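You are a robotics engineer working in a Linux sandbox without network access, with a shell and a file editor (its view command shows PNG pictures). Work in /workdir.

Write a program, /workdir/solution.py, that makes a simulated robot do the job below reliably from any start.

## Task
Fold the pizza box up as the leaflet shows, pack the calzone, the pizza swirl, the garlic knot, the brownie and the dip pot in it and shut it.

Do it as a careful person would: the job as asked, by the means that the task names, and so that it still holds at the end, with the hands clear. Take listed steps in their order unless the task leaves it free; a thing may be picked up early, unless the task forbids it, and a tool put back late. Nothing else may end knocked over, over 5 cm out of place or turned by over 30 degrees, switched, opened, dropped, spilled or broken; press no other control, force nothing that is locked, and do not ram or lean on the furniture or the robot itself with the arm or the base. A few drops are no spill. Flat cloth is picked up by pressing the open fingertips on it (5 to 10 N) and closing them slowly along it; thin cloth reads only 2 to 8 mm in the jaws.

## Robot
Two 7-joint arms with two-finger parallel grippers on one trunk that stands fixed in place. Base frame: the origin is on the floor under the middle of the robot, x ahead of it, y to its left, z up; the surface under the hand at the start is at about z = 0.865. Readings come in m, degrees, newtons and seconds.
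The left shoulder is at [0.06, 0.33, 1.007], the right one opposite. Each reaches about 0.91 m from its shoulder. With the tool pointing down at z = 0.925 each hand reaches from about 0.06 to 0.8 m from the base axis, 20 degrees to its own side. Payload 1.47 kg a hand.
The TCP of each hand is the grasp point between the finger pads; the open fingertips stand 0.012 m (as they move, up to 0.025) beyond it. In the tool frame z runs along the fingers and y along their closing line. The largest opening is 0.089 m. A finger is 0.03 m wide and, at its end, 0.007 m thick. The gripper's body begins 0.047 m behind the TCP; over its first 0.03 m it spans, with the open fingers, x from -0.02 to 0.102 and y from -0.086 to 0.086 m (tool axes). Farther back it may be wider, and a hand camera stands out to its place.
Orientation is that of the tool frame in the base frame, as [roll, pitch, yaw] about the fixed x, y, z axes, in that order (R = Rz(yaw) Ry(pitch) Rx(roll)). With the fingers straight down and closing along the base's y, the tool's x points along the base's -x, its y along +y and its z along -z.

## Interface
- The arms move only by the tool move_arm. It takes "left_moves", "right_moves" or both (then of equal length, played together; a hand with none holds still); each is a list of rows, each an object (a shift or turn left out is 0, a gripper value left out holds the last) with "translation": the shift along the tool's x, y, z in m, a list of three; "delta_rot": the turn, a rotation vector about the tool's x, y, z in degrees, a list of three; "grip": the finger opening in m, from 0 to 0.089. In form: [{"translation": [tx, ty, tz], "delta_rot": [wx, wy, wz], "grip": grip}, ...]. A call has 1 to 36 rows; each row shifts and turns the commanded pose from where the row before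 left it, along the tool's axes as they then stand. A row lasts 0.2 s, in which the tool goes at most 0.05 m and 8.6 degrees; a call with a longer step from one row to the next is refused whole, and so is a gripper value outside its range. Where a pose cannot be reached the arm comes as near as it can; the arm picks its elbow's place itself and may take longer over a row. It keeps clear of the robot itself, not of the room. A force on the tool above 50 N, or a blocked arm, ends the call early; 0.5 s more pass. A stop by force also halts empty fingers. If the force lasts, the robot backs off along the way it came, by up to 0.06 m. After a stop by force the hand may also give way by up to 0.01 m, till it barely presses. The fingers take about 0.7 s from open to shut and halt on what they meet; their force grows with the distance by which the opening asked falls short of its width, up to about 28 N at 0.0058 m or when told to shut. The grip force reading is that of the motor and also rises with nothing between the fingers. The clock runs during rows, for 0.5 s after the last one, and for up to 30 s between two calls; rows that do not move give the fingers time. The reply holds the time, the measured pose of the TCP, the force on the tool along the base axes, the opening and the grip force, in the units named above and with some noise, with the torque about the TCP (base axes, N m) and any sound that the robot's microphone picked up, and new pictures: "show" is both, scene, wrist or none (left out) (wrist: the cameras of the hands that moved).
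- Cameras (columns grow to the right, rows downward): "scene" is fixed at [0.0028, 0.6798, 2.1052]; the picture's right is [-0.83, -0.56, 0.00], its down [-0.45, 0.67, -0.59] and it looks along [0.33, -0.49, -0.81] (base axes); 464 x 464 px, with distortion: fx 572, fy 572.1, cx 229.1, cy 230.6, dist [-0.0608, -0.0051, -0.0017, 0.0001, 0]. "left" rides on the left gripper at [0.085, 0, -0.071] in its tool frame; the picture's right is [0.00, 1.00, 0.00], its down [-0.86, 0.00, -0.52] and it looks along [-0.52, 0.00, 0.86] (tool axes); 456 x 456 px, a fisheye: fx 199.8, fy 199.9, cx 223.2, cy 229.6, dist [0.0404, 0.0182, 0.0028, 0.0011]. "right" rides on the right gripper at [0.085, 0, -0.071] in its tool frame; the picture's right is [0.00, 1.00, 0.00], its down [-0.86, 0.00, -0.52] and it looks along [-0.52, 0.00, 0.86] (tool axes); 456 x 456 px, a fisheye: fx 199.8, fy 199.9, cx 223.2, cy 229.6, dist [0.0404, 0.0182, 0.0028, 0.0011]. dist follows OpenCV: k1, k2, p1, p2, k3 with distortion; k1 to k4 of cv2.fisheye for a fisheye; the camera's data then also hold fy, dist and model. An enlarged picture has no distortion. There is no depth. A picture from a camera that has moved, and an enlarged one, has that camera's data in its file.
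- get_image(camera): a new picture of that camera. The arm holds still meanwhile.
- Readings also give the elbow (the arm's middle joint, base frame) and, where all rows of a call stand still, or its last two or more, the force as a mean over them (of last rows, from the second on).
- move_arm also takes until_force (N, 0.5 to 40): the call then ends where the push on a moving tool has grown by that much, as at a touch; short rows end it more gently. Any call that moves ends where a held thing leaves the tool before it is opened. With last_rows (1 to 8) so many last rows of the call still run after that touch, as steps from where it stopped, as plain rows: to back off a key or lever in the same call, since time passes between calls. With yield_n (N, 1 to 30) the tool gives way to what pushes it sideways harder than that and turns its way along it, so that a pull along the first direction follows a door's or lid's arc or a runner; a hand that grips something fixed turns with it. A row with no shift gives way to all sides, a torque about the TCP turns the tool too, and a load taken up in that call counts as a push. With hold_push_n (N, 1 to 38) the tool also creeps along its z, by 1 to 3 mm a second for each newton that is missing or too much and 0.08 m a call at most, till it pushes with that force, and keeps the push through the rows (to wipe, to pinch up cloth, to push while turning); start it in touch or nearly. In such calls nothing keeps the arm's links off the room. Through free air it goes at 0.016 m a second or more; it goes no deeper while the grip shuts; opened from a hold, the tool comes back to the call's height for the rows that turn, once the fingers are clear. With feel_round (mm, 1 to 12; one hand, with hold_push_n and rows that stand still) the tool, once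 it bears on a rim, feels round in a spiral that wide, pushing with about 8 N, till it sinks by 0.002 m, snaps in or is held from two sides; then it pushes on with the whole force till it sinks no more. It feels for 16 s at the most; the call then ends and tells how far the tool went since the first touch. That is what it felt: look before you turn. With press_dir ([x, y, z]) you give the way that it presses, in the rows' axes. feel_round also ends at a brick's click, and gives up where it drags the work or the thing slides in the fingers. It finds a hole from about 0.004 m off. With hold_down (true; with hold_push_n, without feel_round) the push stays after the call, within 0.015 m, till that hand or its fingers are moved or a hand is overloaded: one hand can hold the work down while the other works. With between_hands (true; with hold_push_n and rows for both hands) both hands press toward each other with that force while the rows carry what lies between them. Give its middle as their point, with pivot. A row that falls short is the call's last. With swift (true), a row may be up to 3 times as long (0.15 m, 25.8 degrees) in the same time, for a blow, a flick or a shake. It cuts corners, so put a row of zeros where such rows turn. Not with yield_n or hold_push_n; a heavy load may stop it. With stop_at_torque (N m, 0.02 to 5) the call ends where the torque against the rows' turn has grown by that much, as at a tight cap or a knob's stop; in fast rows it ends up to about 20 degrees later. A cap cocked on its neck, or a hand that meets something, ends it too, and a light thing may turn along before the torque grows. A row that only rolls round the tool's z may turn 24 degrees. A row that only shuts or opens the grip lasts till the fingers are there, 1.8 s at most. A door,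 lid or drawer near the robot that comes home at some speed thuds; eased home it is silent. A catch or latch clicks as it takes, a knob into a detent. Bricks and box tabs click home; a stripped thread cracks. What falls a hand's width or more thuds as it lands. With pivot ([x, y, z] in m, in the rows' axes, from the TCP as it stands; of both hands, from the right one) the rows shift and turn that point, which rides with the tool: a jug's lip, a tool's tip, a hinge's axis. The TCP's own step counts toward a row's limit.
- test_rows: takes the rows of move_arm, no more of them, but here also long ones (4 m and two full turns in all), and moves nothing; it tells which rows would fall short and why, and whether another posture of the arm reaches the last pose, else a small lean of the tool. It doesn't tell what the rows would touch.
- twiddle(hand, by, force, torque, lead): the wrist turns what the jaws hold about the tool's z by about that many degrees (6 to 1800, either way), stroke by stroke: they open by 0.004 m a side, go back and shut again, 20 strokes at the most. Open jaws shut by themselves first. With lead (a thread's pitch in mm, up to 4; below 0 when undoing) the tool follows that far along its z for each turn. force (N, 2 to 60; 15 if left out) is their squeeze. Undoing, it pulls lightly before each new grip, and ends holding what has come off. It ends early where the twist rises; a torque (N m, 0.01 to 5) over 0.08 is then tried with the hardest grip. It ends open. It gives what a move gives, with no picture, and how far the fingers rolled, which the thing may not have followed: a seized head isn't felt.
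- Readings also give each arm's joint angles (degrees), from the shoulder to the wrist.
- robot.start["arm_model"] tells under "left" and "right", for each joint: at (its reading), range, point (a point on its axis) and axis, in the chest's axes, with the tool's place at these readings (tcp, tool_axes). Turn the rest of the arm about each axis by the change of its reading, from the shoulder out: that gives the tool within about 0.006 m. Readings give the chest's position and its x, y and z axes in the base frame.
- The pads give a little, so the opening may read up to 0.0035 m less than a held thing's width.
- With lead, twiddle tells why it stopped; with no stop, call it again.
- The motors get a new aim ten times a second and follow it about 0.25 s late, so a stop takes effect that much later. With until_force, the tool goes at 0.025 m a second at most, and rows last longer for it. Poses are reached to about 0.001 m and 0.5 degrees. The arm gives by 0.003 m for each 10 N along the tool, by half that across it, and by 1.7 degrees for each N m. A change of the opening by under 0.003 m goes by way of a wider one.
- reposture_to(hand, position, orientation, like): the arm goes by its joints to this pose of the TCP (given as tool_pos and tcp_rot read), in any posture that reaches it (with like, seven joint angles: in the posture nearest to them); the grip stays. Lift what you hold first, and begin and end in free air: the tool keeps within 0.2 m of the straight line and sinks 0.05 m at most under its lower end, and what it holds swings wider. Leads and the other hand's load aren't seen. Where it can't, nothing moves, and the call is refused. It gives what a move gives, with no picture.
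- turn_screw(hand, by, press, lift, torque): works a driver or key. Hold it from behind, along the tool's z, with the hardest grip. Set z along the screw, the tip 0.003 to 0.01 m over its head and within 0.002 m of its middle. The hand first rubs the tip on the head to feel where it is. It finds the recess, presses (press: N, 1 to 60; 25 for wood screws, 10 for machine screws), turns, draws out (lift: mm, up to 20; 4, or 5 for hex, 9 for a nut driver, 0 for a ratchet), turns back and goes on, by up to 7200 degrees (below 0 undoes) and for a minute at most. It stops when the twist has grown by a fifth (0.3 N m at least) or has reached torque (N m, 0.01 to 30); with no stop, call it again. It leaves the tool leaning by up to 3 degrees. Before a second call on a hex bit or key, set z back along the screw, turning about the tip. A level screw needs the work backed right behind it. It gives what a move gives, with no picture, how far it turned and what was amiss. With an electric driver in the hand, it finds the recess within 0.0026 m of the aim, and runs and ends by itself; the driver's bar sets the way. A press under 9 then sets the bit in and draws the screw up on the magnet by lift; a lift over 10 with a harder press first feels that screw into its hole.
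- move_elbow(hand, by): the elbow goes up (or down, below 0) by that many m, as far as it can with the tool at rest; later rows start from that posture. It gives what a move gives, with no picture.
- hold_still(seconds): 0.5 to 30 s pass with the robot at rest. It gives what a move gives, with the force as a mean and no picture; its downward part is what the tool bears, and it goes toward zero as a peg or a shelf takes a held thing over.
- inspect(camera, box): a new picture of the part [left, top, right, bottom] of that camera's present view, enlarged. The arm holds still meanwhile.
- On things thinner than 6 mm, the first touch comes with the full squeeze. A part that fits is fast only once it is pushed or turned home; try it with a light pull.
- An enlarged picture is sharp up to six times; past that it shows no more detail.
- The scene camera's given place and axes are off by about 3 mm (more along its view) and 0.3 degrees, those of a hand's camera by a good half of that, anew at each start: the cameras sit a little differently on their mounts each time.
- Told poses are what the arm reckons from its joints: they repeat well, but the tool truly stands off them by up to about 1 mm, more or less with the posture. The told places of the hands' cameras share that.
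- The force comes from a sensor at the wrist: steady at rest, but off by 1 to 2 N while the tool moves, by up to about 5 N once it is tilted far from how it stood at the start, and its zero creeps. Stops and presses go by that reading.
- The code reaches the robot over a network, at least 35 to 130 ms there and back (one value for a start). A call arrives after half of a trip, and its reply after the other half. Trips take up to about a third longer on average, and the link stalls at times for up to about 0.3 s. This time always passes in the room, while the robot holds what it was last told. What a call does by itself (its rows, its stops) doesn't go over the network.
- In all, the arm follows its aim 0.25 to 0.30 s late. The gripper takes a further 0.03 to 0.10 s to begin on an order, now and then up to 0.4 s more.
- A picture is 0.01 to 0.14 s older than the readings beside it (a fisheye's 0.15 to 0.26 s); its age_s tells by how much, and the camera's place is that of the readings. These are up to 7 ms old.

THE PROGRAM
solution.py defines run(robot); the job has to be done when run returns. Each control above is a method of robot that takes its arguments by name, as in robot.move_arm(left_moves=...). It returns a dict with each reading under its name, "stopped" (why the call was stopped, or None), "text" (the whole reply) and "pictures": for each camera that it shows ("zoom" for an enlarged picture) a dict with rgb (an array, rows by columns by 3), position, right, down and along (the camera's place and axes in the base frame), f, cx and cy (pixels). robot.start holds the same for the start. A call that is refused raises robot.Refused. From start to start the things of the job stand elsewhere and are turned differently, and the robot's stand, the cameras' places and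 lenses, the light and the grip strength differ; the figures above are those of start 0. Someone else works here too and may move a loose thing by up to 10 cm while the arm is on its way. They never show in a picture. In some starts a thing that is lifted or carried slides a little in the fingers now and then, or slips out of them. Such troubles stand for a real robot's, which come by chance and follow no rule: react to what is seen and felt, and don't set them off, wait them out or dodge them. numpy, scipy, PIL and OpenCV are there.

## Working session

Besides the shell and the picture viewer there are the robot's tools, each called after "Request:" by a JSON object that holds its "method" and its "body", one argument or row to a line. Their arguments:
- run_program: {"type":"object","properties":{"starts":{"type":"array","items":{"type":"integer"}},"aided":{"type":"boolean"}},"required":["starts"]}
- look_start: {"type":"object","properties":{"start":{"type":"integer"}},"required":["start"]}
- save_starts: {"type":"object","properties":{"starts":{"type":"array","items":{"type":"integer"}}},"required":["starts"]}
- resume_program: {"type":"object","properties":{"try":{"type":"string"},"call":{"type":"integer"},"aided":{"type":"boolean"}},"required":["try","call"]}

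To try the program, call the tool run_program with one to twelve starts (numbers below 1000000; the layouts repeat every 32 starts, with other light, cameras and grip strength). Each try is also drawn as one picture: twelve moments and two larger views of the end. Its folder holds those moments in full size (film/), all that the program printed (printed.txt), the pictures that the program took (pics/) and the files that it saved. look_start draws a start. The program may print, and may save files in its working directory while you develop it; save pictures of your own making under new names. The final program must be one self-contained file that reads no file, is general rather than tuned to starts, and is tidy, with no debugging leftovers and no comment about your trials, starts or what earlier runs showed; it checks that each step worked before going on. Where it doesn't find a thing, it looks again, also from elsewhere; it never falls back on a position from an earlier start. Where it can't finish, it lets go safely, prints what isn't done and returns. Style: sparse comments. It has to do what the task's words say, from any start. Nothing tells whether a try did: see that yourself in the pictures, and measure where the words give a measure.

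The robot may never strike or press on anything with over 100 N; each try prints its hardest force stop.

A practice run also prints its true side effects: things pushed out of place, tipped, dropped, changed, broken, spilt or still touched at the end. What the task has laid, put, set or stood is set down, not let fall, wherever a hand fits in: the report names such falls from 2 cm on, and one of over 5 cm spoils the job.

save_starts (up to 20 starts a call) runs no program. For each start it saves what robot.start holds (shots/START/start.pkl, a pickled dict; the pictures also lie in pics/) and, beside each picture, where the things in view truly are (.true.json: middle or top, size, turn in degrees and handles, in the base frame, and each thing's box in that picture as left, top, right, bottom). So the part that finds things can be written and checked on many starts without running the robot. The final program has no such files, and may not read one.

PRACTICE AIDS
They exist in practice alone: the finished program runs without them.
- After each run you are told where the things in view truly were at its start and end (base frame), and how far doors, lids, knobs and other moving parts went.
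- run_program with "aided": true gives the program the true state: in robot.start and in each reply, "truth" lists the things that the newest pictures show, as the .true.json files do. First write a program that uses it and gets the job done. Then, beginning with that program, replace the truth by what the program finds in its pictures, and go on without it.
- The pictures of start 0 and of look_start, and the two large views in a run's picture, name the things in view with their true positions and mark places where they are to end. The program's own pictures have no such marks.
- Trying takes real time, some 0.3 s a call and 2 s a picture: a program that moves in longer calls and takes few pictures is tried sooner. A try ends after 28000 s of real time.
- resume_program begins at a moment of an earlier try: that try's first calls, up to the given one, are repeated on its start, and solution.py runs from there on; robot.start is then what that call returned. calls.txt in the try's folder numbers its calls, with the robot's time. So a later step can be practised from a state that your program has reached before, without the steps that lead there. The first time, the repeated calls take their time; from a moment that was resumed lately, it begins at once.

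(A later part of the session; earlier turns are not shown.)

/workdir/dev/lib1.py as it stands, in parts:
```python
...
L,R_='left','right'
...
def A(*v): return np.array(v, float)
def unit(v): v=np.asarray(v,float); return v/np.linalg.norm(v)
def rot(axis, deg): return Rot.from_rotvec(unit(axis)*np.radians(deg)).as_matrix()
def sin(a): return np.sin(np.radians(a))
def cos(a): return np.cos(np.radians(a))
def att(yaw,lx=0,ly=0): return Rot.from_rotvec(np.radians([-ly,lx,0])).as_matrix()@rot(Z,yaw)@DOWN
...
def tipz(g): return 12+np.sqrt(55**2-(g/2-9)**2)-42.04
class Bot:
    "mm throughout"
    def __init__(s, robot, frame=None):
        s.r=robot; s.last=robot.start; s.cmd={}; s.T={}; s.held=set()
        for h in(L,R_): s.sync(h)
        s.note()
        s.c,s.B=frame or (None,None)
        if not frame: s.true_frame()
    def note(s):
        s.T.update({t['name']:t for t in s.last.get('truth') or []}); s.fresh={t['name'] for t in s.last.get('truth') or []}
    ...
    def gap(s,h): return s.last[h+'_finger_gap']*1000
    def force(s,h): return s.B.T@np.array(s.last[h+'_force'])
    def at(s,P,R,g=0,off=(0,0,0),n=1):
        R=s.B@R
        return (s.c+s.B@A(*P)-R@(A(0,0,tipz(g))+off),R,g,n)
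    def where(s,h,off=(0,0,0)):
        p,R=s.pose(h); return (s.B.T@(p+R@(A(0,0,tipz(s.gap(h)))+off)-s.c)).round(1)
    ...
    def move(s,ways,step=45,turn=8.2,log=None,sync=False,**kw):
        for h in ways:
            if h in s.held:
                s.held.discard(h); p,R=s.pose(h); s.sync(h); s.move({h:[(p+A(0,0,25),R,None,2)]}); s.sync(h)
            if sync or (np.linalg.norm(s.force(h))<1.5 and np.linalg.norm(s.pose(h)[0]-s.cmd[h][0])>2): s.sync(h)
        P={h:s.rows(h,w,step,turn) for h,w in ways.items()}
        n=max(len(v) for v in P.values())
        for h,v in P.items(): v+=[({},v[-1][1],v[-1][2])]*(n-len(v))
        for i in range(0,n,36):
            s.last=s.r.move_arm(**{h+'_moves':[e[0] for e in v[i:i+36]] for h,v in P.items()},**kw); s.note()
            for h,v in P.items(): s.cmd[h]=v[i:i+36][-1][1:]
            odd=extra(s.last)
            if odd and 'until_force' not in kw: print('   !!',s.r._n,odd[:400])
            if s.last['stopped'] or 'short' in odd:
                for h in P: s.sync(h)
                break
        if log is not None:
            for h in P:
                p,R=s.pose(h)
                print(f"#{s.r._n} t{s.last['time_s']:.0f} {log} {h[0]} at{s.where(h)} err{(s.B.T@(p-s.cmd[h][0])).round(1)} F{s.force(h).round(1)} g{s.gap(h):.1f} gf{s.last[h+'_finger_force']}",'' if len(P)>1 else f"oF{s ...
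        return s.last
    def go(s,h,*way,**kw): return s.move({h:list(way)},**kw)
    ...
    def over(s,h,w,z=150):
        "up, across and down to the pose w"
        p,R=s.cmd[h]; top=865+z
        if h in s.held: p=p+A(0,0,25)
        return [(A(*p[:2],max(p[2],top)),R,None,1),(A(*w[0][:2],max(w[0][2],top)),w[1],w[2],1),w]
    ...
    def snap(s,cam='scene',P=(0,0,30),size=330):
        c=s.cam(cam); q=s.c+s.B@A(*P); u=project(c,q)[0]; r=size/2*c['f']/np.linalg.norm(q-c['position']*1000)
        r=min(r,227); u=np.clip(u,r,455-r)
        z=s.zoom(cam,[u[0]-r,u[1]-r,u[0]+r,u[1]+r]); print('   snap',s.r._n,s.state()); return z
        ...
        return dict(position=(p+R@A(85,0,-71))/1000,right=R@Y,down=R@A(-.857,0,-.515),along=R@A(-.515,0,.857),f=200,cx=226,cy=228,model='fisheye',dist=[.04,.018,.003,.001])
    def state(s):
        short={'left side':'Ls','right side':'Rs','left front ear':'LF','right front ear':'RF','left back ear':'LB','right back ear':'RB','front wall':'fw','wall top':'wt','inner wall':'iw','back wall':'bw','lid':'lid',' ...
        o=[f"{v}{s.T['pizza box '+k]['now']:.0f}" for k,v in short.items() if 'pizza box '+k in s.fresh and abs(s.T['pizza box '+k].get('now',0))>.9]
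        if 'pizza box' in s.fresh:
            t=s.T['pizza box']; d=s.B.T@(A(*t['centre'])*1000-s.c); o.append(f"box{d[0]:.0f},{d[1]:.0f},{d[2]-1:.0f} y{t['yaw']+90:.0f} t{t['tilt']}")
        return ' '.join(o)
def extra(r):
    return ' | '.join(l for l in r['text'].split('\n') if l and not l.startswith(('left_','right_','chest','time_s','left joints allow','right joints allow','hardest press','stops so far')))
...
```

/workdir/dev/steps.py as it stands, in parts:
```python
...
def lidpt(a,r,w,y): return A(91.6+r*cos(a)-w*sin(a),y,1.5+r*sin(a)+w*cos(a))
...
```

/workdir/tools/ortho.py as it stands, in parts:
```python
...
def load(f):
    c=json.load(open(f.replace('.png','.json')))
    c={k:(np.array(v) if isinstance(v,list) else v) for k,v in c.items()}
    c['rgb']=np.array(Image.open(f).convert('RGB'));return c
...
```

Request:
{"method": "resume_program", "body": {
  "try": "031_start0",
  "call": 127,
  "aided": true
}}

```text
start 0: the program ran to its end; ended at 388 s after 22 calls; force stops 0; side effects: none; picture: runs/033_start0/film.png
truly, at the start (base frame, m): pizza box middle [0.454, -0.167, 0.866], turned -86.0 degrees; calzone middle [0.4, 0.377, 0.888], turned 11.0 degrees; pizza box inside top [0.456, -0.167, 0.868], turned -86.0 degrees; pizza swirl middle [0.459, 0.229, 0.886], turned -79.0 degrees; garlic knot middle [0.377, 0.221, 0.888], turned -79.0 degrees; brownie middle [0.368, 0.299, 0.887], turned -79.0 degrees; dip pot middle [0.45, 0.308, 0.888], turned -79.0 degrees; serving board middle [0.408, 0.303, 0.871], turned -83.0 degrees; pizza box left side middle [0.446, -0.056, 0.866], turned to 0.0 degrees (shut 90.0, open 0.0); pizza box left front ear middle [0.329, -0.065, 0.866], turned to -0.0 degrees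 (shut 90.0, open 0.0); pizza box front wall middle [0.339, -0.175, 0.866], turned to -0.0 degrees (shut 90.0, open 0.0); pizza box wall top middle [0.311, -0.177, 0.866], turned to -0.0 degrees (shut 90.0, open 0.0); pizza box inner wall middle [0.285, -0.179, 0.866], turned to -0.0 degrees (shut 90.0, open 0.0); pizza box left back ear middle [0.561, -0.048, 0.866], turned to 0.0 degrees (shut 90.0, open 0.0); pizza box back wall middle [0.57, -0.159, 0.866], turned to -0.0 degrees (shut 90.0, open 0.0); slice of bread middle [0.645, 0.24, 0.893], turned -80.0 degrees
truly, at the end (base frame, m): pizza box middle [0.416, -0.167, 0.866], turned -86.0 degrees; calzone middle [0.4, 0.377, 0.888], turned 11.0 degrees; pizza box inside top [0.417, -0.167, 0.868], turned -86.0 degrees; pizza swirl middle [0.459, 0.229, 0.886], turned -79.0 degrees; garlic knot middle [0.377, 0.221, 0.888], turned -79.0 degrees; brownie middle [0.368, 0.299, 0.887], turned -79.0 degrees; dip pot middle [0.45, 0.308, 0.888], turned -79.0 degrees; pizza box right lid wing middle [0.624, -0.234, 0.951], turned to 88.5 degrees (shut 90.0, open 0.0); pizza box right back ear middle [0.509, -0.22, 0.89], turned to 89.0 degrees (shut 90.0, open 0.0); pizza box lid middle [0.624, -0.152, 0.933], turned to -0.7 degrees (shut 90.0, open 0.0); pizza box back wall middle [0.528, -0.159, 0.879], turned to 30.0 degrees (shut 90.0, open 0.0); pizza box lid flap middle [0.703, -0.146, 0.994], turned to 50.1 degrees (shut 90.0, open 0.0); pizza box right side middle [0.422, -0.253, 0.891], turned to 90.4 degrees (shut 90.0, open 0.0); pizza box left lid wing middle [0.612, -0.07, 0.951], turned to 88.2 degrees (shut 90.0, open 0.0); pizza box left back ear middle [0.5, -0.101, 0.89], turned to 89.5 degrees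 (shut 90.0, open 0.0); pizza box left side middle [0.409, -0.081, 0.891], turned to 90.3 degrees (shut 90.0, open 0.0)
truly, parts that move: pizza box left side turns from 90 (shut) to 0 (open) degrees: 0 at the start, 0 to 91.4 on the way, 90.3 at the end; pizza box left front ear turns from 90 (shut) to 0 (open) degrees: -0 at the start, -0 to -0 on the way, -0 at the end; pizza box front wall turns from 90 (shut) to 0 (open) degrees: -0 at the start, -0 to 89.4 on the way, 89.4 at the end; pizza box wall top turns from 90 (shut) to 0 (open) degrees: -0 at the start, -0 to 84.1 on the way, 84.1 at the end; pizza box inner wall turns from 90 (shut) to 0 (open) degrees: -0 at the start, -0 to 95 on the way, 95 at the end; pizza box left back ear turns from 90 (shut) to 0 (open) degrees: 0 at the start, 0 to 89.6 on the way, 89.5 at the end; pizza box back wall turns from 90 (shut) to 0 (open) degrees: -0 at the start, -0.1 to 81.3 on the way, 30 at the end; pizza box right lid wing turns from 90 (shut) to 0 (open) degrees: 18.8 at the start, 18.8 to 149 on the way, 88.5 at the end
frame [ 416. -166.  865.] 4.0
hold left [ 9.1 30.   5.9] [ 2.  -2.  14.9] elbow [0.128, 0.2392, 1.282] 
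#7 t352 grip r at[221.  -81.2  22.7] err[-0.5  1.   1.4] F[-0.1  1.6  0.2] g2.9 gf25.1 oF[ 3. -4. 18.] Ls90 Rs90 LB90 fw89 wt84 iw95 Rw89 box-1,2,0 y4 t0
#8 t354 30 r at[193.  -82.   83.6] err[-1.3  0.1  0. ] F[-2.3  3.  -3.7] g2.9 gf24.6 oF[ 1. -2. 20.] Ls90 Rs90 LB90 fw89 wt84 iw95 bw26 lid4 Rw89 box-1,2,1 y3 t0
#9 t356 60 r at[138.7 -81.  125.1] err[-0.8  1.1  1.1] F[-0.5  2.7 -4.2] g2.9 gf25.6 oF[ 3. -5. 19.] Ls90 LB90 RB89 fw89 wt84 iw95 bw55 lid5 Rw88 box-1,2,1 y3 t1
#10 t359 88 r at[ 76.  -81.3 133.1] err[-0.4  1.   1.1] F[-0.3  3.5 -5.5] g3.2 gf25.0 oF[ 2. -4. 20.] Ls90 LB90 RB89 fw89 wt84 iw95 bw81 lid6 Rw88 box-2,1,1 y3 t0
#12 t363 side l at[100.1 130.7 252.1] err[-0.4  0.7  0.3] F[-0.1 -0.5  0.1] g50.0 gf0.1 oF[-0.  2. -0.] Rs90 LB90 RB89 wt84 bw76 lid11 Lw88 Rw87 box-3,5,2 y1 t1
   snap 13 Rs90 LB90 RB89 wt84 bw76 lid11 Lw88 Rw87 box-3,5,2 y1 t1
#14 t367 grip l at[ 99.5  51.9 252.4] err[-1.   0.1  0.5] F[ 0.6 -1.6  0.2] g2.9 gf24.3 oF[-1.  3.  0.] Rs90 LB90 RB89 wt84 bw77 lid11 Lw88 Rw91 box-8,-1,2 y5 t1
#15 t369 40 l at[ 81.9  52.3 246.3] err[0.6 0.6 0.8] F[ 2.7 -2.   0.8] g3.2 gf24.8 oF[-3.  3. -1.] Rs90 LB90 RB89 wt84 bw77 lid11 Lw88 Rw90 fl40 box-6,-1,2 y4 t1
#16 t371 70 l at[ 74.2  53.  234.9] err[2.  1.2 1.7] F[ 4.1 -2.3  0.9] g3.6 gf25.6 oF[-4.  3. -1.] Rs90 LB90 RB89 wt84 bw78 lid10 Lw88 Rw89 fl70 box-5,1,2 y3 t1
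#17 t372 88 l at[ 71.4  52.9 225.9] err[1.5 1.2 1.6] F[ 3.9 -2.   1.8] g4.0 gf24.9 oF[-4.  4. -2.] Rs90 LB90 RB89 wt84 bw78 lid10 Lw88 Rw89 fl88 box-5,2,2 y3 t1
#19 t383 free l at[ 74.9 129.8 240.8] err[-1.4 -0.2 -0.3] F[-0.2 -0.5  0.1] g30.0 gf0.0 oF[-1.  1.  0.] Rs90 LB90 RB89 wt84 bw78 lid9 Lw88 Rw90 fl50 box-6,-2,2 y4 t1
#20 t385 back r at[174.2 -82.2 104.2] err[-0.7  0.1  1. ] F[-0.4  0.5  0.9] g2.9 gf24.4 oF[0. 0. 0.] Ls90 Rs90 LB90 RB89 bw40 lid2 Lw88 Rw90 fl50 box-0,-1,0 y4 t0
#21 t388 free r at[141.4 -82.1 141.3] err[-0.   0.2  0.8] F[-0.2  0.1  0. ] g30.0 gf0.0 oF[-0. -0.  0.] Ls90 Rs90 LB90 RB89 bw30 Lw88 Rw88 fl50 box-0,-1,0 y4 t0
   snap 23 Ls90 Rs90 LB90 RB89 bw30 Lw88 Rw88 fl50 box-0,-1,0 y4 t0
```

```bash
cd /workdir; cat >> dev/steps.py <<'EOF'
def shut(b,a0=30):
    wall=lambda z,g,n=1: b.at((-88.2,45+(z-30)*.7,z),att(270,0,35),g,n=n)
    R=att(-270,0,0)
    hook=lambda a,d=0,n=2,R=R: b.at(lidpt(a,220.4,-1.5,0)+A(d,0,0),R,0,(0,-13.3,-22),n)
    b.move({L:b.over(L,wall(80,30),150),R_:b.over(R_,hook(a0,25,1,att(-270,-10,0)),200)})
    b.go(L,wall(30,30,3),wall(30,0,3),log='wall')
    b.go(R_,*[hook(a,0,2,att(-270,-10*(90-a)/60,0)) for a in range(a0,89,8)],log='up')
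    top=lambda t,d,n=2: b.at((91.6-d*cos(t)+1.5*sin(t),0,50.2+d*sin(t)+1.5*cos(t)),R,0,(0,-6.5,0),n)
    for tt in((88,80,72,66),(60,54,48),(42,36,30)):
        b.go(R_,*[top(t,140) for t in tt],log=tt[-1])
    b.go(R_,top(25,100,3),top(22,70,3),top(19,50,3),log='slide'); b.snap(L,P=(-80,0,70),size=250)
    R=att(0,-5,0)
    E=lambda x,z,n=3: b.at((x,10,z),R,0,(-15.2,0,0),n)
    b.go(L,wall(30,30,3),wall(90,30,3),b.at((-130,90,100),att(270,0,10),0),b.at((-135,60,100),att(0,0,10),0),E(-120,78),log='ready')
    for x,z in((-104,78),(-97,71),(-88,63),(-76,55)): b.go(L,E(x,z),log=x)
    b.go(R_,top(22,80,3),top(18,95,3),log='out')
    for t in(12,6,0): b.go(R_,top(t,95,3),log=t)
    b.go(L,E(-110,60),E(-130,120),log='L off')
    b.go(R_,top(-1.5,95,3),log='press'); b.r.hold_still(seconds=8)
    b.go(R_,top(10,95,6),top(40,95,3),log='R off'); b.r.hold_still(seconds=10); b.snap(size=260); b.snap(L,size=260)
EOF
cat > dev/e3.py <<'EOF'
def run(robot):
    b=Bot(robot,(A(416,-167,865),rot(Z,4)))
    shut(b)
EOF
./mk dev/lib1.py dev/steps.py dev/e3.py; tail -1 runs/033_start0/calls.txt
```

```text
149 387.7 s inspect
```

Request:
{"method": "resume_program", "body": {
  "try": "033_start0",
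  "call": 149,
  "aided": true
}}

```text
start 0: the program ran to its end; ended at 457 s after 26 calls; force stops 0; side effects: none; picture: runs/034_start0/film.png
truly, at the start (base frame, m): pizza box middle [0.454, -0.167, 0.866], turned -86.0 degrees; calzone middle [0.4, 0.377, 0.888], turned 11.0 degrees; pizza box inside top [0.456, -0.167, 0.868], turned -86.0 degrees; pizza swirl middle [0.459, 0.229, 0.886], turned -79.0 degrees; garlic knot middle [0.377, 0.221, 0.888], turned -79.0 degrees; brownie middle [0.368, 0.299, 0.887], turned -79.0 degrees; dip pot middle [0.45, 0.308, 0.888], turned -79.0 degrees; serving board middle [0.408, 0.303, 0.871], turned -83.0 degrees; pizza box left side middle [0.446, -0.056, 0.866], turned to 0.0 degrees (shut 90.0, open 0.0); pizza box left front ear middle [0.329, -0.065, 0.866], turned to -0.0 degrees (shut 90.0, open 0.0); pizza box front wall middle [0.339, -0.175, 0.866], turned to -0.0 degrees (shut 90.0, open 0.0); pizza box wall top middle [0.311, -0.177, 0.866], turned to -0.0 degrees (shut 90.0, open 0.0); pizza box inner wall middle [0.285, -0.179, 0.866], turned to -0.0 degrees (shut 90.0, open 0.0); pizza box left back ear middle [0.561, -0.048, 0.866], turned to 0.0 degrees (shut 90.0, open 0.0); pizza box back wall middle [0.57, -0.159, 0.866], turned to -0.0 degrees (shut 90.0, open 0.0); slice of bread middle [0.645, 0.24, 0.893], turned -80.0 degrees
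truly, at the end (base frame, m): pizza box middle [0.325, -0.171, 0.866], turned -86.0 degrees; calzone middle [0.4, 0.377, 0.888], turned 11.0 degrees; pizza box inside top [0.327, -0.171, 0.868], turned -86.0 degrees; pizza swirl middle [0.459, 0.229, 0.886], turned -79.0 degrees; garlic knot middle [0.377, 0.221, 0.888], turned -79.0 degrees; brownie middle [0.368, 0.299, 0.887], turned -79.0 degrees; dip pot middle [0.45, 0.308, 0.888], turned -79.0 degrees; pizza box back wall middle [0.438, -0.163, 0.878], turned to 28.9 degrees (shut 90.0, open 0.0); pizza box left back ear middle [0.409, -0.106, 0.89], turned to 89.4 degrees (shut 90.0, open 0.0); pizza box wall top middle [0.237, -0.176, 0.915], turned to 84.1 degrees (shut 90.0, open 0.0); pizza box lid middle [0.535, -0.157, 0.931], turned to -0.5 degrees (shut 90.0, open 0.0); pizza box right back ear middle [0.417, -0.224, 0.89], turned to 88.9 degrees (shut 90.0, open 0.0); pizza box left lid wing middle [0.523, -0.075, 0.949], turned to 88.2 degrees (shut 90.0, open 0.0); pizza box inner wall middle [0.241, -0.176, 0.892], turned to 95.0 degrees (shut 90.0, open 0.0); pizza box front wall middle [0.233, -0.177, 0.891], turned to 89.4 degrees (shut 90.0, open 0.0); pizza box right lid wing middle [0.534, -0.24, 0.949], turned to 88.4 degrees (shut 90.0, open 0.0)
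truly, parts that move: pizza box left side turns from 90 (shut) to 0 (open) degrees: 0 at the start, 0 to 91.4 on the way, 90.2 at the end; pizza box left front ear turns from 90 (shut) to 0 (open) degrees: -0 at the start, -0 to 89.6 on the way, 89.6 at the end; pizza box front wall turns from 90 (shut) to 0 (open) degrees: -0 at the start, -0 to 89.4 on the way, 89.4 at the end; pizza box wall top turns from 90 (shut) to 0 (open) degrees: -0 at the start, -0 to 84.1 on the way, 84.1 at the end; pizza box inner wall turns from 90 (shut) to 0 (open) degrees: -0 at the start, -0 to 95 on the way, 95 at the end; pizza box left back ear turns from 90 (shut) to 0 (open) degrees: 0 at the start, 0 to 89.6 on the way, 89.4 at the end; pizza box back wall turns from 90 (shut) to 0 (open) degrees: -0 at the start, -0 to 81.3 on the way, 28.9 at the end; pizza box left lid wing turns from 90 (shut) to 0 (open) degrees: 88.2 at the start, 88.2 to 88.2 on the way, 88.2 at the end
22 -76 l at[-96.    9.3  56.9] err[0. 0. 0.] F[-0.1 -0.4  0.2] g0.0 gf23.1 oF[0. 0. 0.] Ls90 Rs90 LB89 RB89 fw89 wt84 iw95 bw29 box-91,2,0 y4 t0
   !! 16 the right forearm leant on something, up to 76 N | stopped in row 16 (right hand): the arm was blocked (forearm on something outside); the commanded pose is now the measured one
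#16 t427 out r at[30.3  4.9 73.5] err[0. 0. 0.] F[ 0.   0.5 -0.2] g0.0 gf22.2 oF[-0. -1.  0.] Ls90 Rs90 LB89 RB89 fw89 wt84 iw95 bw29 box-91,2,0 y4 t0
   !! 17 the right forearm leant on something, up to 68 N | stopped in row 3 (right hand): the arm was blocked (forearm on something outside); the commanded pose is now the measured one
#17 t428 12 r at[29.9  6.5 74.2] err[0. 0. 0.] F[-0.1  0.5  0.3] g0.0 gf22.9 oF[-0. -0.  0.] Ls90 Rs90 LB89 RB89 fw89 wt84 iw95 bw29 box-91,2,0 y4 t0
   !! 18 the right forearm leant on something, up to 73 N | stopped in row 3 (right hand): the arm was blocked (hand on the other arm); the commanded pose is now the measured one
#18 t430 6 r at[29.9  7.6 74.9] err[0. 0. 0.] F[0.2 0.2 0.4] g0.0 gf22.7 oF[-0. -1.  0.] Ls90 Rs90 LB89 RB89 fw89 wt84 iw95 bw29 box-91,2,0 y4 t0
   !! 19 the right forearm leant on something, up to 59 N | stopped in row 3 (right hand): the arm was blocked (hand on the other arm); the commanded pose is now the measured one
#19 t431 0 r at[30.6  8.4 75.3] err[0. 0. 0.] F[ 0.6  0.5 -0.2] g0.0 gf22.9 oF[-0. -0.  0.] Ls90 Rs90 LB89 RB89 fw89 wt84 iw95 bw29 box-91,2,0 y4 t0
   !! 20 the right forearm leant on something, up to 42 N
#20 t434 L off l at[-144.9    9.3  118.4] err[ 0.2 -0.8 -0.3] F[-0.1 -0.3  0. ] g0.0 gf22.3 oF[0. 0. 0.] LB89 RB89 fw89 wt84 iw95 bw29 Lw88 Rw88 box-91,2,0 y4 t0
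   !! 21 the right forearm leant on something, up to 69 N | stopped in row 3 (right hand): the arm was blocked (forearm on something outside); the commanded pose is now the measured one
#21 t435 press r at[29.6  8.2 74.7] err[0. 0. 0.] F[0.  0.5 0.3] g0.0 gf22.5 oF[-0. -0.  0.] LB89 RB89 fw89 wt84 iw95 bw29 Lw88 Rw88 box-91,2,0 y4 t0
   !! 23 the right forearm leant on something, up to 69 N | stopped in row 4 (right hand): the arm was blocked (forearm on something outside); the commanded pose is now the measured one
#23 t446 R off r at[26.3  9.  73.4] err[0. 0. 0.] F[0.1 0.1 0. ] g0.0 gf22.8 oF[ 0. -0. -0.] LB89 RB89 fw89 wt84 iw95 bw29 Lw88 Rw88 box-91,2,0 y4 t0
   snap 26 LB89 RB89 fw89 wt84 iw95 bw29 Lw88 Rw88 box-91,2,0 y4 t0
   snap 27 LB89 RB89 fw89 wt84 iw95 bw29 Lw88 Rw88 box-91,2,0 y4 t0
```

```bash
cd /workdir; ./last 5 200 3 500 3
```

```text
runs/034_start0
#3 t394 wall l at[-87.9  45.4  30.6] err[0.3 0.4 0.7] F[-0.3 -0.3  0.5] g0.0 gf22.6 oF[0. 0. 0.] Ls90 LF90 LB89 fw89 wt84 iw95 lid-3 Rw88 fl49 box-33,-2,2 y5 t1
#4 t398 up r at[ 95.3  -1.  198.7] err[ 0.  -1.  -0.4] F[ 0.2  0.3 -0.2] g0.0 gf22.4 oF[-0. -0.  0.] Ls90 Rs90 LF90 LB89 fw89 wt84 iw95 bw29 fl49 box-91,2,0 y4 t0
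#5 t400 66 r at[ 30.1   0.4 178.4] err[ 0.6  0.4 -0.3] F[0.3 0.4 0. ] g0.0 gf22.3 oF[-0. -0.  0.] Ls90 Rs90 LF90 LB89 RB89 fw89 wt84 iw95 bw29 box-91,2,0 y4 t0
#6 t402 48 r at[ -7.   -0.3 155.7] err[ 0.4 -0.3  0.4] F[0.2 0.2 0.1] g0.0 gf22.8 oF[-0. -0.  0.] Ls90 Rs90 LF90 LB89 RB89 fw89 wt84 iw95 bw29 box-91,2,0 y4 t0
#7 t404 30 r at[-35.3   0.9 122. ] err[0.1 0.9 0.5] F[0.3 0.1 0. ] g0.0 gf22.8 oF[-0. -0.  0.] Ls90 Rs90 LF90 LB89 RB89 fw89 wt84 iw95 bw29 box-91,2,0 y4 t0
```

View /workdir/view/a.png

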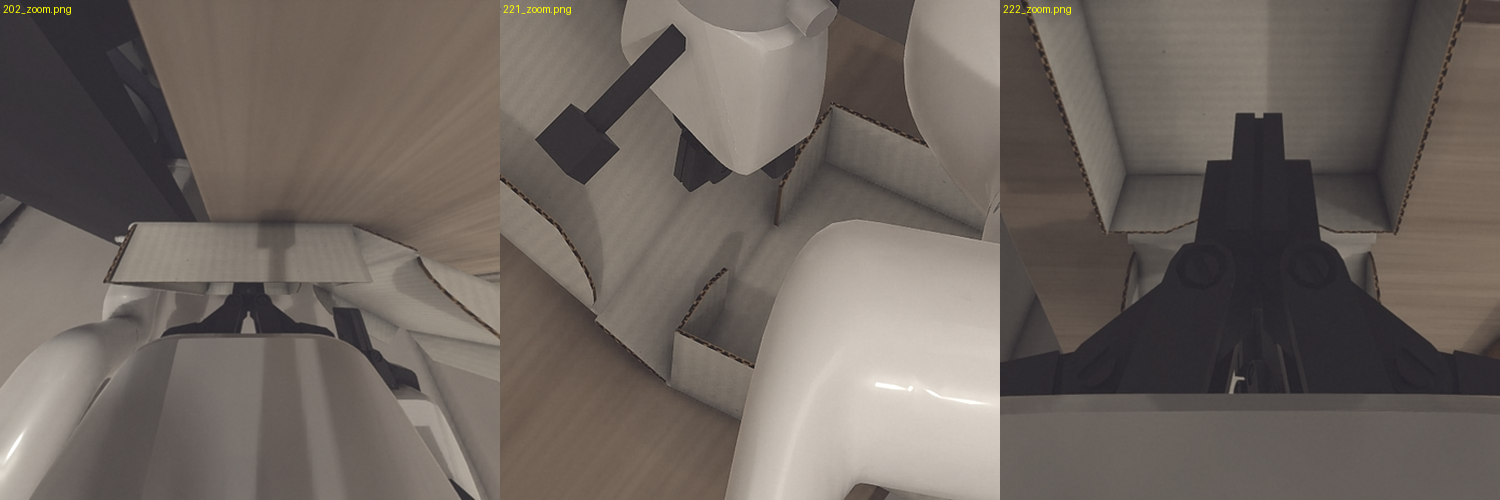

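```bash
cd /workdir
python3 - <<'EOF'
import pickle,numpy as np
s=pickle.load(open('shots/0/start.pkl','rb'))
m=s['arm_model']; print(m.keys())
for k,v in m['left'].items():
    if isinstance(v,list) and isinstance(v[0],dict):
        for j in v: print(j)
    else: print(k,v)
print([k for k in s])
EOF
```

```text
dict_keys(['left', 'right'])
at [64.8, -42.75, -35.4, 123.09, -23.25, 93.62, -144.33]
range [[-175.0, 175.0], [-116.0, 118.0], [-175.0, 175.0], [-3.0, 181.0], [-175.0, 175.0], [-95.0, 178.0], [-175.0, 175.0]]
point [[0.06, 0.33, 0.0], [0.06, 0.33, 0.0], [-0.0247, 0.51, 0.2152], [0.0162, 0.4945, 0.2442], [0.308, 0.3224, 0.3368], [0.308, 0.3224, 0.3368], [0.3697, 0.2781, 0.2397]]
axis [[0.0, 0.0, -1.0], [0.9048, 0.4258, 0.0], [0.289, -0.6142, -0.7343], [0.5564, 0.732, -0.3932], [-0.8105, 0.5824, -0.0627], [0.5835, 0.8121, 0.0008], [-0.0001, -0.0009, 1.0]]
slides [False, False, False, False, False, False, False]
tcp [0.3697, 0.2783, 0.0899]
tool_axes [[-1.0, 0.0005, -0.0001], [0.0005, 1.0, 0.0009], [0.0001, 0.0009, -1.0]]
['stopped', 'text', 'time_s', 'left_tool_pos', 'left_tcp_rot', 'left_force', 'left_moment', 'left_finger_gap', 'left_finger_force', 'left_joint angles', 'left_elbow', 'right_tool_pos', 'right_tcp_rot', 'right_force', 'right_moment', 'right_finger_gap', 'right_finger_force', 'right_joint angles', 'right_elbow', 'chest position', 'chest axes', 'pictures', 'arm_model']
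```

```bash
cd /workdir; python3 - <<'EOF'
s=open('dev/lib1.py').read()
s=s.replace("    def state(s):","""    def links(s,h):
        m=s.model[h]; R,t=np.eye(3),np.zeros(3); P=[];ax=[]
        for at,q,p,a in zip(m['at'],s.last[h+'_joint angles'],m['point'],m['axis']):
            p=np.array(p); P.append(R@p+t); ax.append(R@a); Q=rot(a,q-at); t=R@(p-Q@p)+t; R=R@Q
        tcp=R@np.array(m['tcp'])+t
        pts=np.array([P[1],P[2],P[3],P[4]+ax[4]*.30,P[4],P[6]+ax[6]*.097,tcp+ax[6]*.07])*1000+A(0,0,1007)
        return np.concatenate([np.linspace(a,b,12) for a,b in zip(pts,pts[1:])])
    def clear(s):
        if not s.model: return ''
        a,b=s.links(L),s.links(R_); d=np.linalg.norm(a[:,None]-b,axis=2); i,j=np.unravel_index(d.argmin(),d.shape)
        return f'd{d.min():.0f}({i//12}{j//12}) ry{b[:,1].min():.0f}'
    def state(s):""")
s=s.replace("        return ' '.join(o)\n","        return ' '.join(o+[s.clear()])\n")
s=s.replace("s.held=set()\n","s.held=set(); s.model=robot.start.get('arm_model') or MODEL\n")
import pickle
m=pickle.load(open('shots/0/start.pkl','rb'))['arm_model']
s=s.replace("class Bot:","MODEL="+repr({h:{k:m[h][k] for k in('at','point','axis','tcp')} for h in m})+"\nclass Bot:")
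s=s.replace(""" err{(s.B.T@(p-s.cmd[h][0])).round(1)} F{s.force(h).round(1)} g{s.gap(h):.1f} gf{s.last[h+'_finger_force']}",'' if len(P)>1 else f"oF{s.force(L if h==R_ else R_).round(0)}",s.state())""",""" e{I(s.B.T@(p-s.cmd[h][0]))} F{I(s.force(h))} g{s.gap(h):.0f}",s.state())""").replace("at{s.where(h)}","{I(s.where(h))}")
s=s.replace("def unit(v)","def I(v): return '('+','.join(str(int(round(x))) for x in v)+')'\ndef unit(v)")
s=s.replace("""            if s.last['stopped'] or 'short' in odd:""","""            if 'blocked' in odd: print(s.clear()); raise SystemError('blocked')
            if s.last['stopped'] or 'short' in odd:""")
open('dev/lib1.py','w').write(s)
s=open('dev/steps.py').read()
s=s[:s.index("def shut")]+'''def shut(b,a0=30):
    wall=lambda z,g,n=1: b.at((-88.2,45+(z-30)*.7,z),att(270,0,35),g,n=n)
    R=att(-180,0,-10); y=-35
    hook=lambda a,d=0,n=2: b.at(lidpt(a,220.4,-1.5,y)+A(d,0,0),att(-180,-8*(90-a)/60,-10),0,(-15.2,0,-18),n)
    b.move({L:b.over(L,wall(80,30),150),R_:b.over(R_,b.at((250,y,200),R,0),200)})
    b.go(L,wall(30,30,3),wall(30,0,3),log='wall')
    b.go(R_,*b.over(R_,hook(a0,25),200),log='behind')
    b.go(R_,*[hook(a) for a in range(a0,89,8)],log='up')
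    top=lambda t,d,n=2: b.at((91.6-d*cos(t)+1.5*sin(t),y,50.2+d*sin(t)+1.5*cos(t)),R,0,(-15.2,0,0),n)
    for tt in((88,80,72,66),(60,54,48),(42,36,30)):
        b.go(R_,*[top(t,140) for t in tt],log=tt[-1])
    b.go(R_,top(25,100,3),top(22,70,3),top(19,50,3),log='slide'); b.snap(L,P=(-80,0,70),size=250)
    RL=att(0,-10,20)
    E=lambda x,z,n=3: b.at((x,35,z),RL,0,(-15.2,0,0),n)
    b.go(L,wall(30,30,3),wall(90,30,3),b.at((-135,90,100),att(270,0,25),0),b.at((-140,70,100),att(0,-5,25),0),E(-120,78),log='ready')
    for x,z in((-104,78),(-97,71),(-88,63),(-76,55)): b.go(L,E(x,z),log=x)
    b.go(R_,top(24,70,3),top(18,80,3),log='out')
    for t in(12,6,0): b.go(R_,top(t,80,3),log=t)
    b.go(L,E(-110,60),E(-130,120),log='L off')
    b.go(R_,top(-1.5,80,3),log='press'); b.r.hold_still(seconds=8)
    b.go(R_,top(10,80,6),top(40,95,3),log='R off'); b.r.hold_still(seconds=10); b.snap(size=260); b.snap(L,size=260)
'''
open('dev/steps.py','w').write(s)
EOF
./mk dev/lib1.py dev/steps.py dev/e3.py
```

```text
(no output)
```

Request:
{"method": "resume_program", "body": {
  "try": "033_start0",
  "call": 149,
  "aided": true
}}

```text
start 0: the program ran to its end; ended at 454 s after 27 calls; force stops 0; side effects: none; picture: runs/035_start0/film.png
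truly, at the start (base frame, m): pizza box middle [0.454, -0.167, 0.866], turned -86.0 degrees; calzone middle [0.4, 0.377, 0.888], turned 11.0 degrees; pizza box inside top [0.456, -0.167, 0.868], turned -86.0 degrees; pizza swirl middle [0.459, 0.229, 0.886], turned -79.0 degrees; garlic knot middle [0.377, 0.221, 0.888], turned -79.0 degrees; brownie middle [0.368, 0.299, 0.887], turned -79.0 degrees; dip pot middle [0.45, 0.308, 0.888], turned -79.0 degrees; serving board middle [0.408, 0.303, 0.871], turned -83.0 degrees; pizza box left side middle [0.446, -0.056, 0.866], turned to 0.0 degrees (shut 90.0, open 0.0); pizza box left front ear middle [0.329, -0.065, 0.866], turned to -0.0 degrees (shut 90.0, open 0.0); pizza box front wall middle [0.339, -0.175, 0.866], turned to -0.0 degrees (shut 90.0, open 0.0); pizza box wall top middle [0.311, -0.177, 0.866], turned to -0.0 degrees (shut 90.0, open 0.0); pizza box inner wall middle [0.285, -0.179, 0.866], turned to -0.0 degrees (shut 90.0, open 0.0); pizza box left back ear middle [0.561, -0.048, 0.866], turned to 0.0 degrees (shut 90.0, open 0.0); pizza box back wall middle [0.57, -0.159, 0.866], turned to -0.0 degrees (shut 90.0, open 0.0); slice of bread middle [0.645, 0.24, 0.893], turned -80.0 degrees
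truly, at the end (base frame, m): pizza box middle [0.432, -0.171, 0.866], turned -94.0 degrees; calzone middle [0.4, 0.377, 0.888], turned 11.0 degrees; pizza box inside top [0.433, -0.171, 0.868], turned -94.0 degrees; pizza swirl middle [0.459, 0.229, 0.886], turned -79.0 degrees; garlic knot middle [0.377, 0.221, 0.888], turned -79.0 degrees; brownie middle [0.368, 0.299, 0.887], turned -79.0 degrees; dip pot middle [0.45, 0.308, 0.888], turned -79.0 degrees; pizza box lid middle [0.457, -0.173, 0.962], turned to 63.8 degrees (shut 90.0, open 0.0); pizza box right lid wing middle [0.439, -0.254, 0.948], turned to 88.3 degrees (shut 90.0, open 0.0); pizza box lid flap middle [0.371, -0.167, 1.023], turned to -8.6 degrees (shut 90.0, open 0.0); pizza box wall top middle [0.343, -0.166, 0.915], turned to 84.3 degrees (shut 90.0, open 0.0); pizza box left lid wing middle [0.449, -0.09, 0.948], turned to 88.1 degrees (shut 90.0, open 0.0); pizza box right side middle [0.426, -0.257, 0.891], turned to 90.3 degrees (shut 90.0, open 0.0); pizza box right back ear middle [0.517, -0.236, 0.89], turned to 89.2 degrees (shut 90.0, open 0.0); pizza box back wall middle [0.526, -0.177, 0.89], turned to 82.6 degrees (shut 90.0, open 0.0); pizza box front wall middle [0.34, -0.166, 0.891], turned to 89.4 degrees (shut 90.0, open 0.0)
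truly, parts that move: pizza box left side turns from 90 (shut) to 0 (open) degrees: 0 at the start, 0 to 90.3 on the way, 90.2 at the end; pizza box left front ear turns from 90 (shut) to 0 (open) degrees: -0 at the start, -0 to 89.6 on the way, 89.6 at the end; pizza box front wall turns from 90 (shut) to 0 (open) degrees: -0 at the start, -0 to 89.7 on the way, 89.4 at the end; pizza box wall top turns from 90 (shut) to 0 (open) degrees: -0 at the start, -0 to 84.4 on the way, 84.3 at the end; pizza box inner wall turns from 90 (shut) to 0 (open) degrees: -0 at the start, -0 to 96.1 on the way, 94.8 at the end; pizza box left back ear turns from 90 (shut) to 0 (open) degrees: 0 at the start, 0 to 90 on the way, 90 at the end; pizza box back wall turns from 90 (shut) to 0 (open) degrees: -0 at the start, -0 to 90.5 on the way, 82.6 at the end; pizza box right lid wing turns from 90 (shut) to 0 (open) degrees: 88.5 at the start, 88.3 to 88.5 on the way, 88.3 at the end
w96 Rw88 fl50 box1,-0,1 y4 t0 d312(52) ry-334
#5 t400 up r (125,-31,204) e(1,1,0) F(0,0,0) g0 Ls90 LF90 fw90 wt84 iw96 lid7 Lw88 Rw88 fl50 box1,-0,1 y4 t0 d252(55) ry-333
#6 t403 66 r (52,-34,179) e(0,1,0) F(1,0,1) g0 Ls90 LF90 fw90 wt84 iw96 lid23 Lw88 Rw88 fl50 box1,-0,1 y4 t0 d189(55) ry-330
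#7 t404 48 r (14,-34,156) e(0,1,1) F(1,0,0) g0 Ls90 LF90 fw90 wt84 iw96 lid41 Lw88 Rw88 fl50 box1,-0,1 y4 t0 d161(55) ry-330
#8 t406 30 r (-12,-35,126) e(2,0,5) F(2,0,7) g0 Ls90 LF90 fw90 wt84 iw96 lid57 Lw109 Rw88 fl-11 box-1,-1,1 y3 t0 d150(55) ry-330
#9 t409 slide r (63,-34,77) e(3,1,9) F(0,0,14) g0 Ls90 LF90 RB89 fw90 wt84 iw96 bw84 lid68 Rw88 box-0,-1,1 y3 t0 d204(55) ry-330
   snap 10 Ls90 LF90 RB89 fw90 wt84 iw96 bw84 lid68 Rw88 box-0,-1,0 y3 t0 d204(55) ry-330
#12 t419 ready l (-134,35,76) e(1,0,0) F(0,0,0) g0 LF90 RB90 fw89 wt84 iw95 bw90 lid69 Rw88 fl-5 box2,-0,0 y2 t0 d220(52) ry-330
#13 t420 -104 l (-119,35,76) e(0,0,1) F(0,0,0) g0 LF90 RB90 fw89 wt84 iw95 bw90 lid69 Rw88 fl-5 box2,-0,0 y2 t0 d216(52) ry-330
#14 t422 -97 l (-111,35,69) e(1,0,0) F(0,0,0) g0 LF90 RB90 fw89 wt84 iw95 bw90 lid69 Rw88 fl-5 box2,-0,0 y2 t0 d212(54) ry-330
#15 t423 -88 l (-104,35,61) e(-1,0,1) F(-3,0,1) g0 LF90 RB89 fw89 wt84 iw95 bw87 lid73 Rw88 fl-5 box4,-0,0 y1 t0 d209(54) ry-330
#16 t424 -76 l (-91,35,53) e(0,0,0) F(-3,1,1) g0 LF90 RB89 fw89 wt84 iw95 bw86 lid78 Rw88 fl-15 box14,-3,0 y-1 t0 d200(54) ry-330
#17 t426 out r (32,-34,77) e(1,1,1) F(2,0,2) g0 Rs90 LF90 RB90 fw89 wt84 iw95 lid74 Rw88 fl-18 box15,-5,0 y-3 t0 d177(55) ry-330
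#18 t427 12 r (30,-34,71) e(1,1,3) F(1,0,4) g0 Rs90 LF90 RB90 fw89 wt84 iw95 lid77 Rw88 fl-31 box15,-5,0 y-3 t0 d176(55) ry-330
#19 t428 6 r (29,-34,64) e(1,1,3) F(1,0,6) g0 Rs90 LF90 RB90 fw89 wt84 iw95 lid82 Rw88 fl-44 box16,-5,0 y-3 t0 d174(54) ry-330
#20 t430 0 r (29,-34,57) e(2,1,5) F(1,0,8) g0 Rs90 LF90 RB90 fw89 wt84 iw95 lid87 Rw88 fl-54 box16,-5,0 y-3 t0 d173(54) ry-330
#21 t431 L off l (-145,34,118) e(0,0,1) F(0,0,0) g0 Rs90 RB90 fw89 wt84 iw95 bw90 lid88 Rw88 fl-10 box16,-5,0 y-3 t0 d192(52) ry-330
#22 t432 press r (27,-34,53) e(1,1,3) F(0,0,4) g0 Rs90 RB90 wt84 iw95 bw90 lid89 Lw88 Rw88 fl-10 box16,-5,0 y-3 t0 d191(52) ry-330
#24 t444 R off r (35,-34,112) e(0,1,0) F(0,0,0) g0 Rs90 RB89 fw89 wt84 bw83 lid64 Lw88 Rw88 fl-9 box16,-5,0 y-4 t0 d211(52) ry-330
   snap 27 Rs90 RB89 fw89 wt84 bw83 lid64 Lw88 Rw88 fl-9 box16,-5,0 y-4 t0 d211(52) ry-330
   snap 28 Rs90 RB89 fw89 wt84 bw83 lid64 Lw88 Rw88 fl-9 box16,-5,0 y-4 t0 d211(52) ry-330
```

```bash
cd /workdir; ./last 0 200 3 500 3
```

```text
runs/035_start0
```

View /workdir/view/a.png

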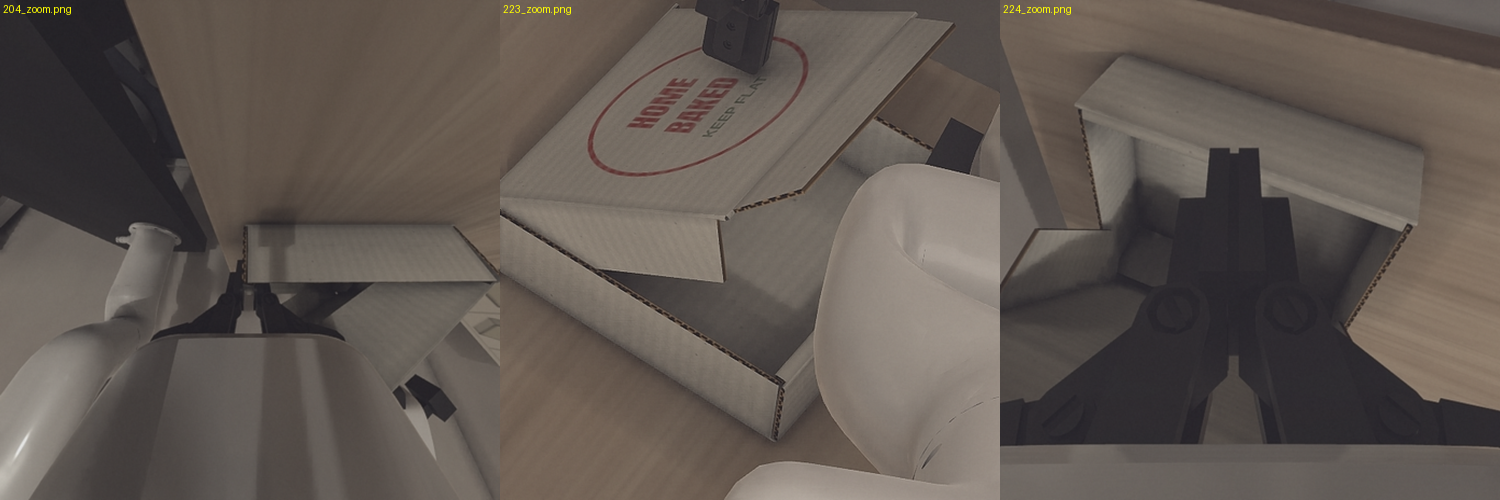

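```bash
cd /workdir; sed -n 153,157p runs/035_start0/calls.txt; cat > dev/e3.py <<'EOF'
def run(robot):
    b=Bot(robot,(A(417,-167,865),rot(Z,4)))
    wall=lambda z,g,n=1: b.at((-88.2,45+(z-30)*.7,z),att(270,0,35),g,n=n)
    R=att(-180,0,-10); y=-35
    top=lambda t,d,n=2: b.at((91.6-d*cos(t)+1.5*sin(t),y,50.2+d*sin(t)+1.5*cos(t)),R,0,(-15.2,0,0),n)
    RL=att(0,-10,20)
    E=lambda x,z,n=3: b.at((x,35,z),RL,0,(-15.2,0,0),n)
    b.go(L,wall(30,30,3),wall(65,30,3),b.at((-150,90,80),att(270,0,25),0),b.at((-150,70,80),att(0,-5,25),0),E(-135,78),log='ready')
    b.go(R_,top(42,130),top(36,115),top(30,95),log='down')
    b.go(R_,top(25,70,3),top(21,50,3),log='slide'); b.snap(L,P=(-80,0,70),size=250)
    for x,z in((-108,80),(-104,78),(-97,71),(-88,63),(-76,55)): b.go(L,E(x,z),log=x)
    b.go(R_,top(24,70,3),top(18,80,3),log='out')
    for t in(12,6,0): b.go(R_,top(t,80,3),log=t)
    b.go(L,E(-110,60),E(-130,120),log='L off')
    b.go(R_,top(-1.5,80,3),log='press'); b.r.hold_still(seconds=8)
    b.go(R_,top(10,80,6),top(40,95,3),log='R off'); b.r.hold_still(seconds=10); b.snap(size=260); b.snap(L,size=260)
EOF
./mk dev/lib1.py dev/steps.py dev/e3.py
```

```text
153 400.5 s move_arm
154 402.7 s move_arm
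155 404.5 s move_arm
156 406.4 s move_arm
157 408.8 s move_arm
```

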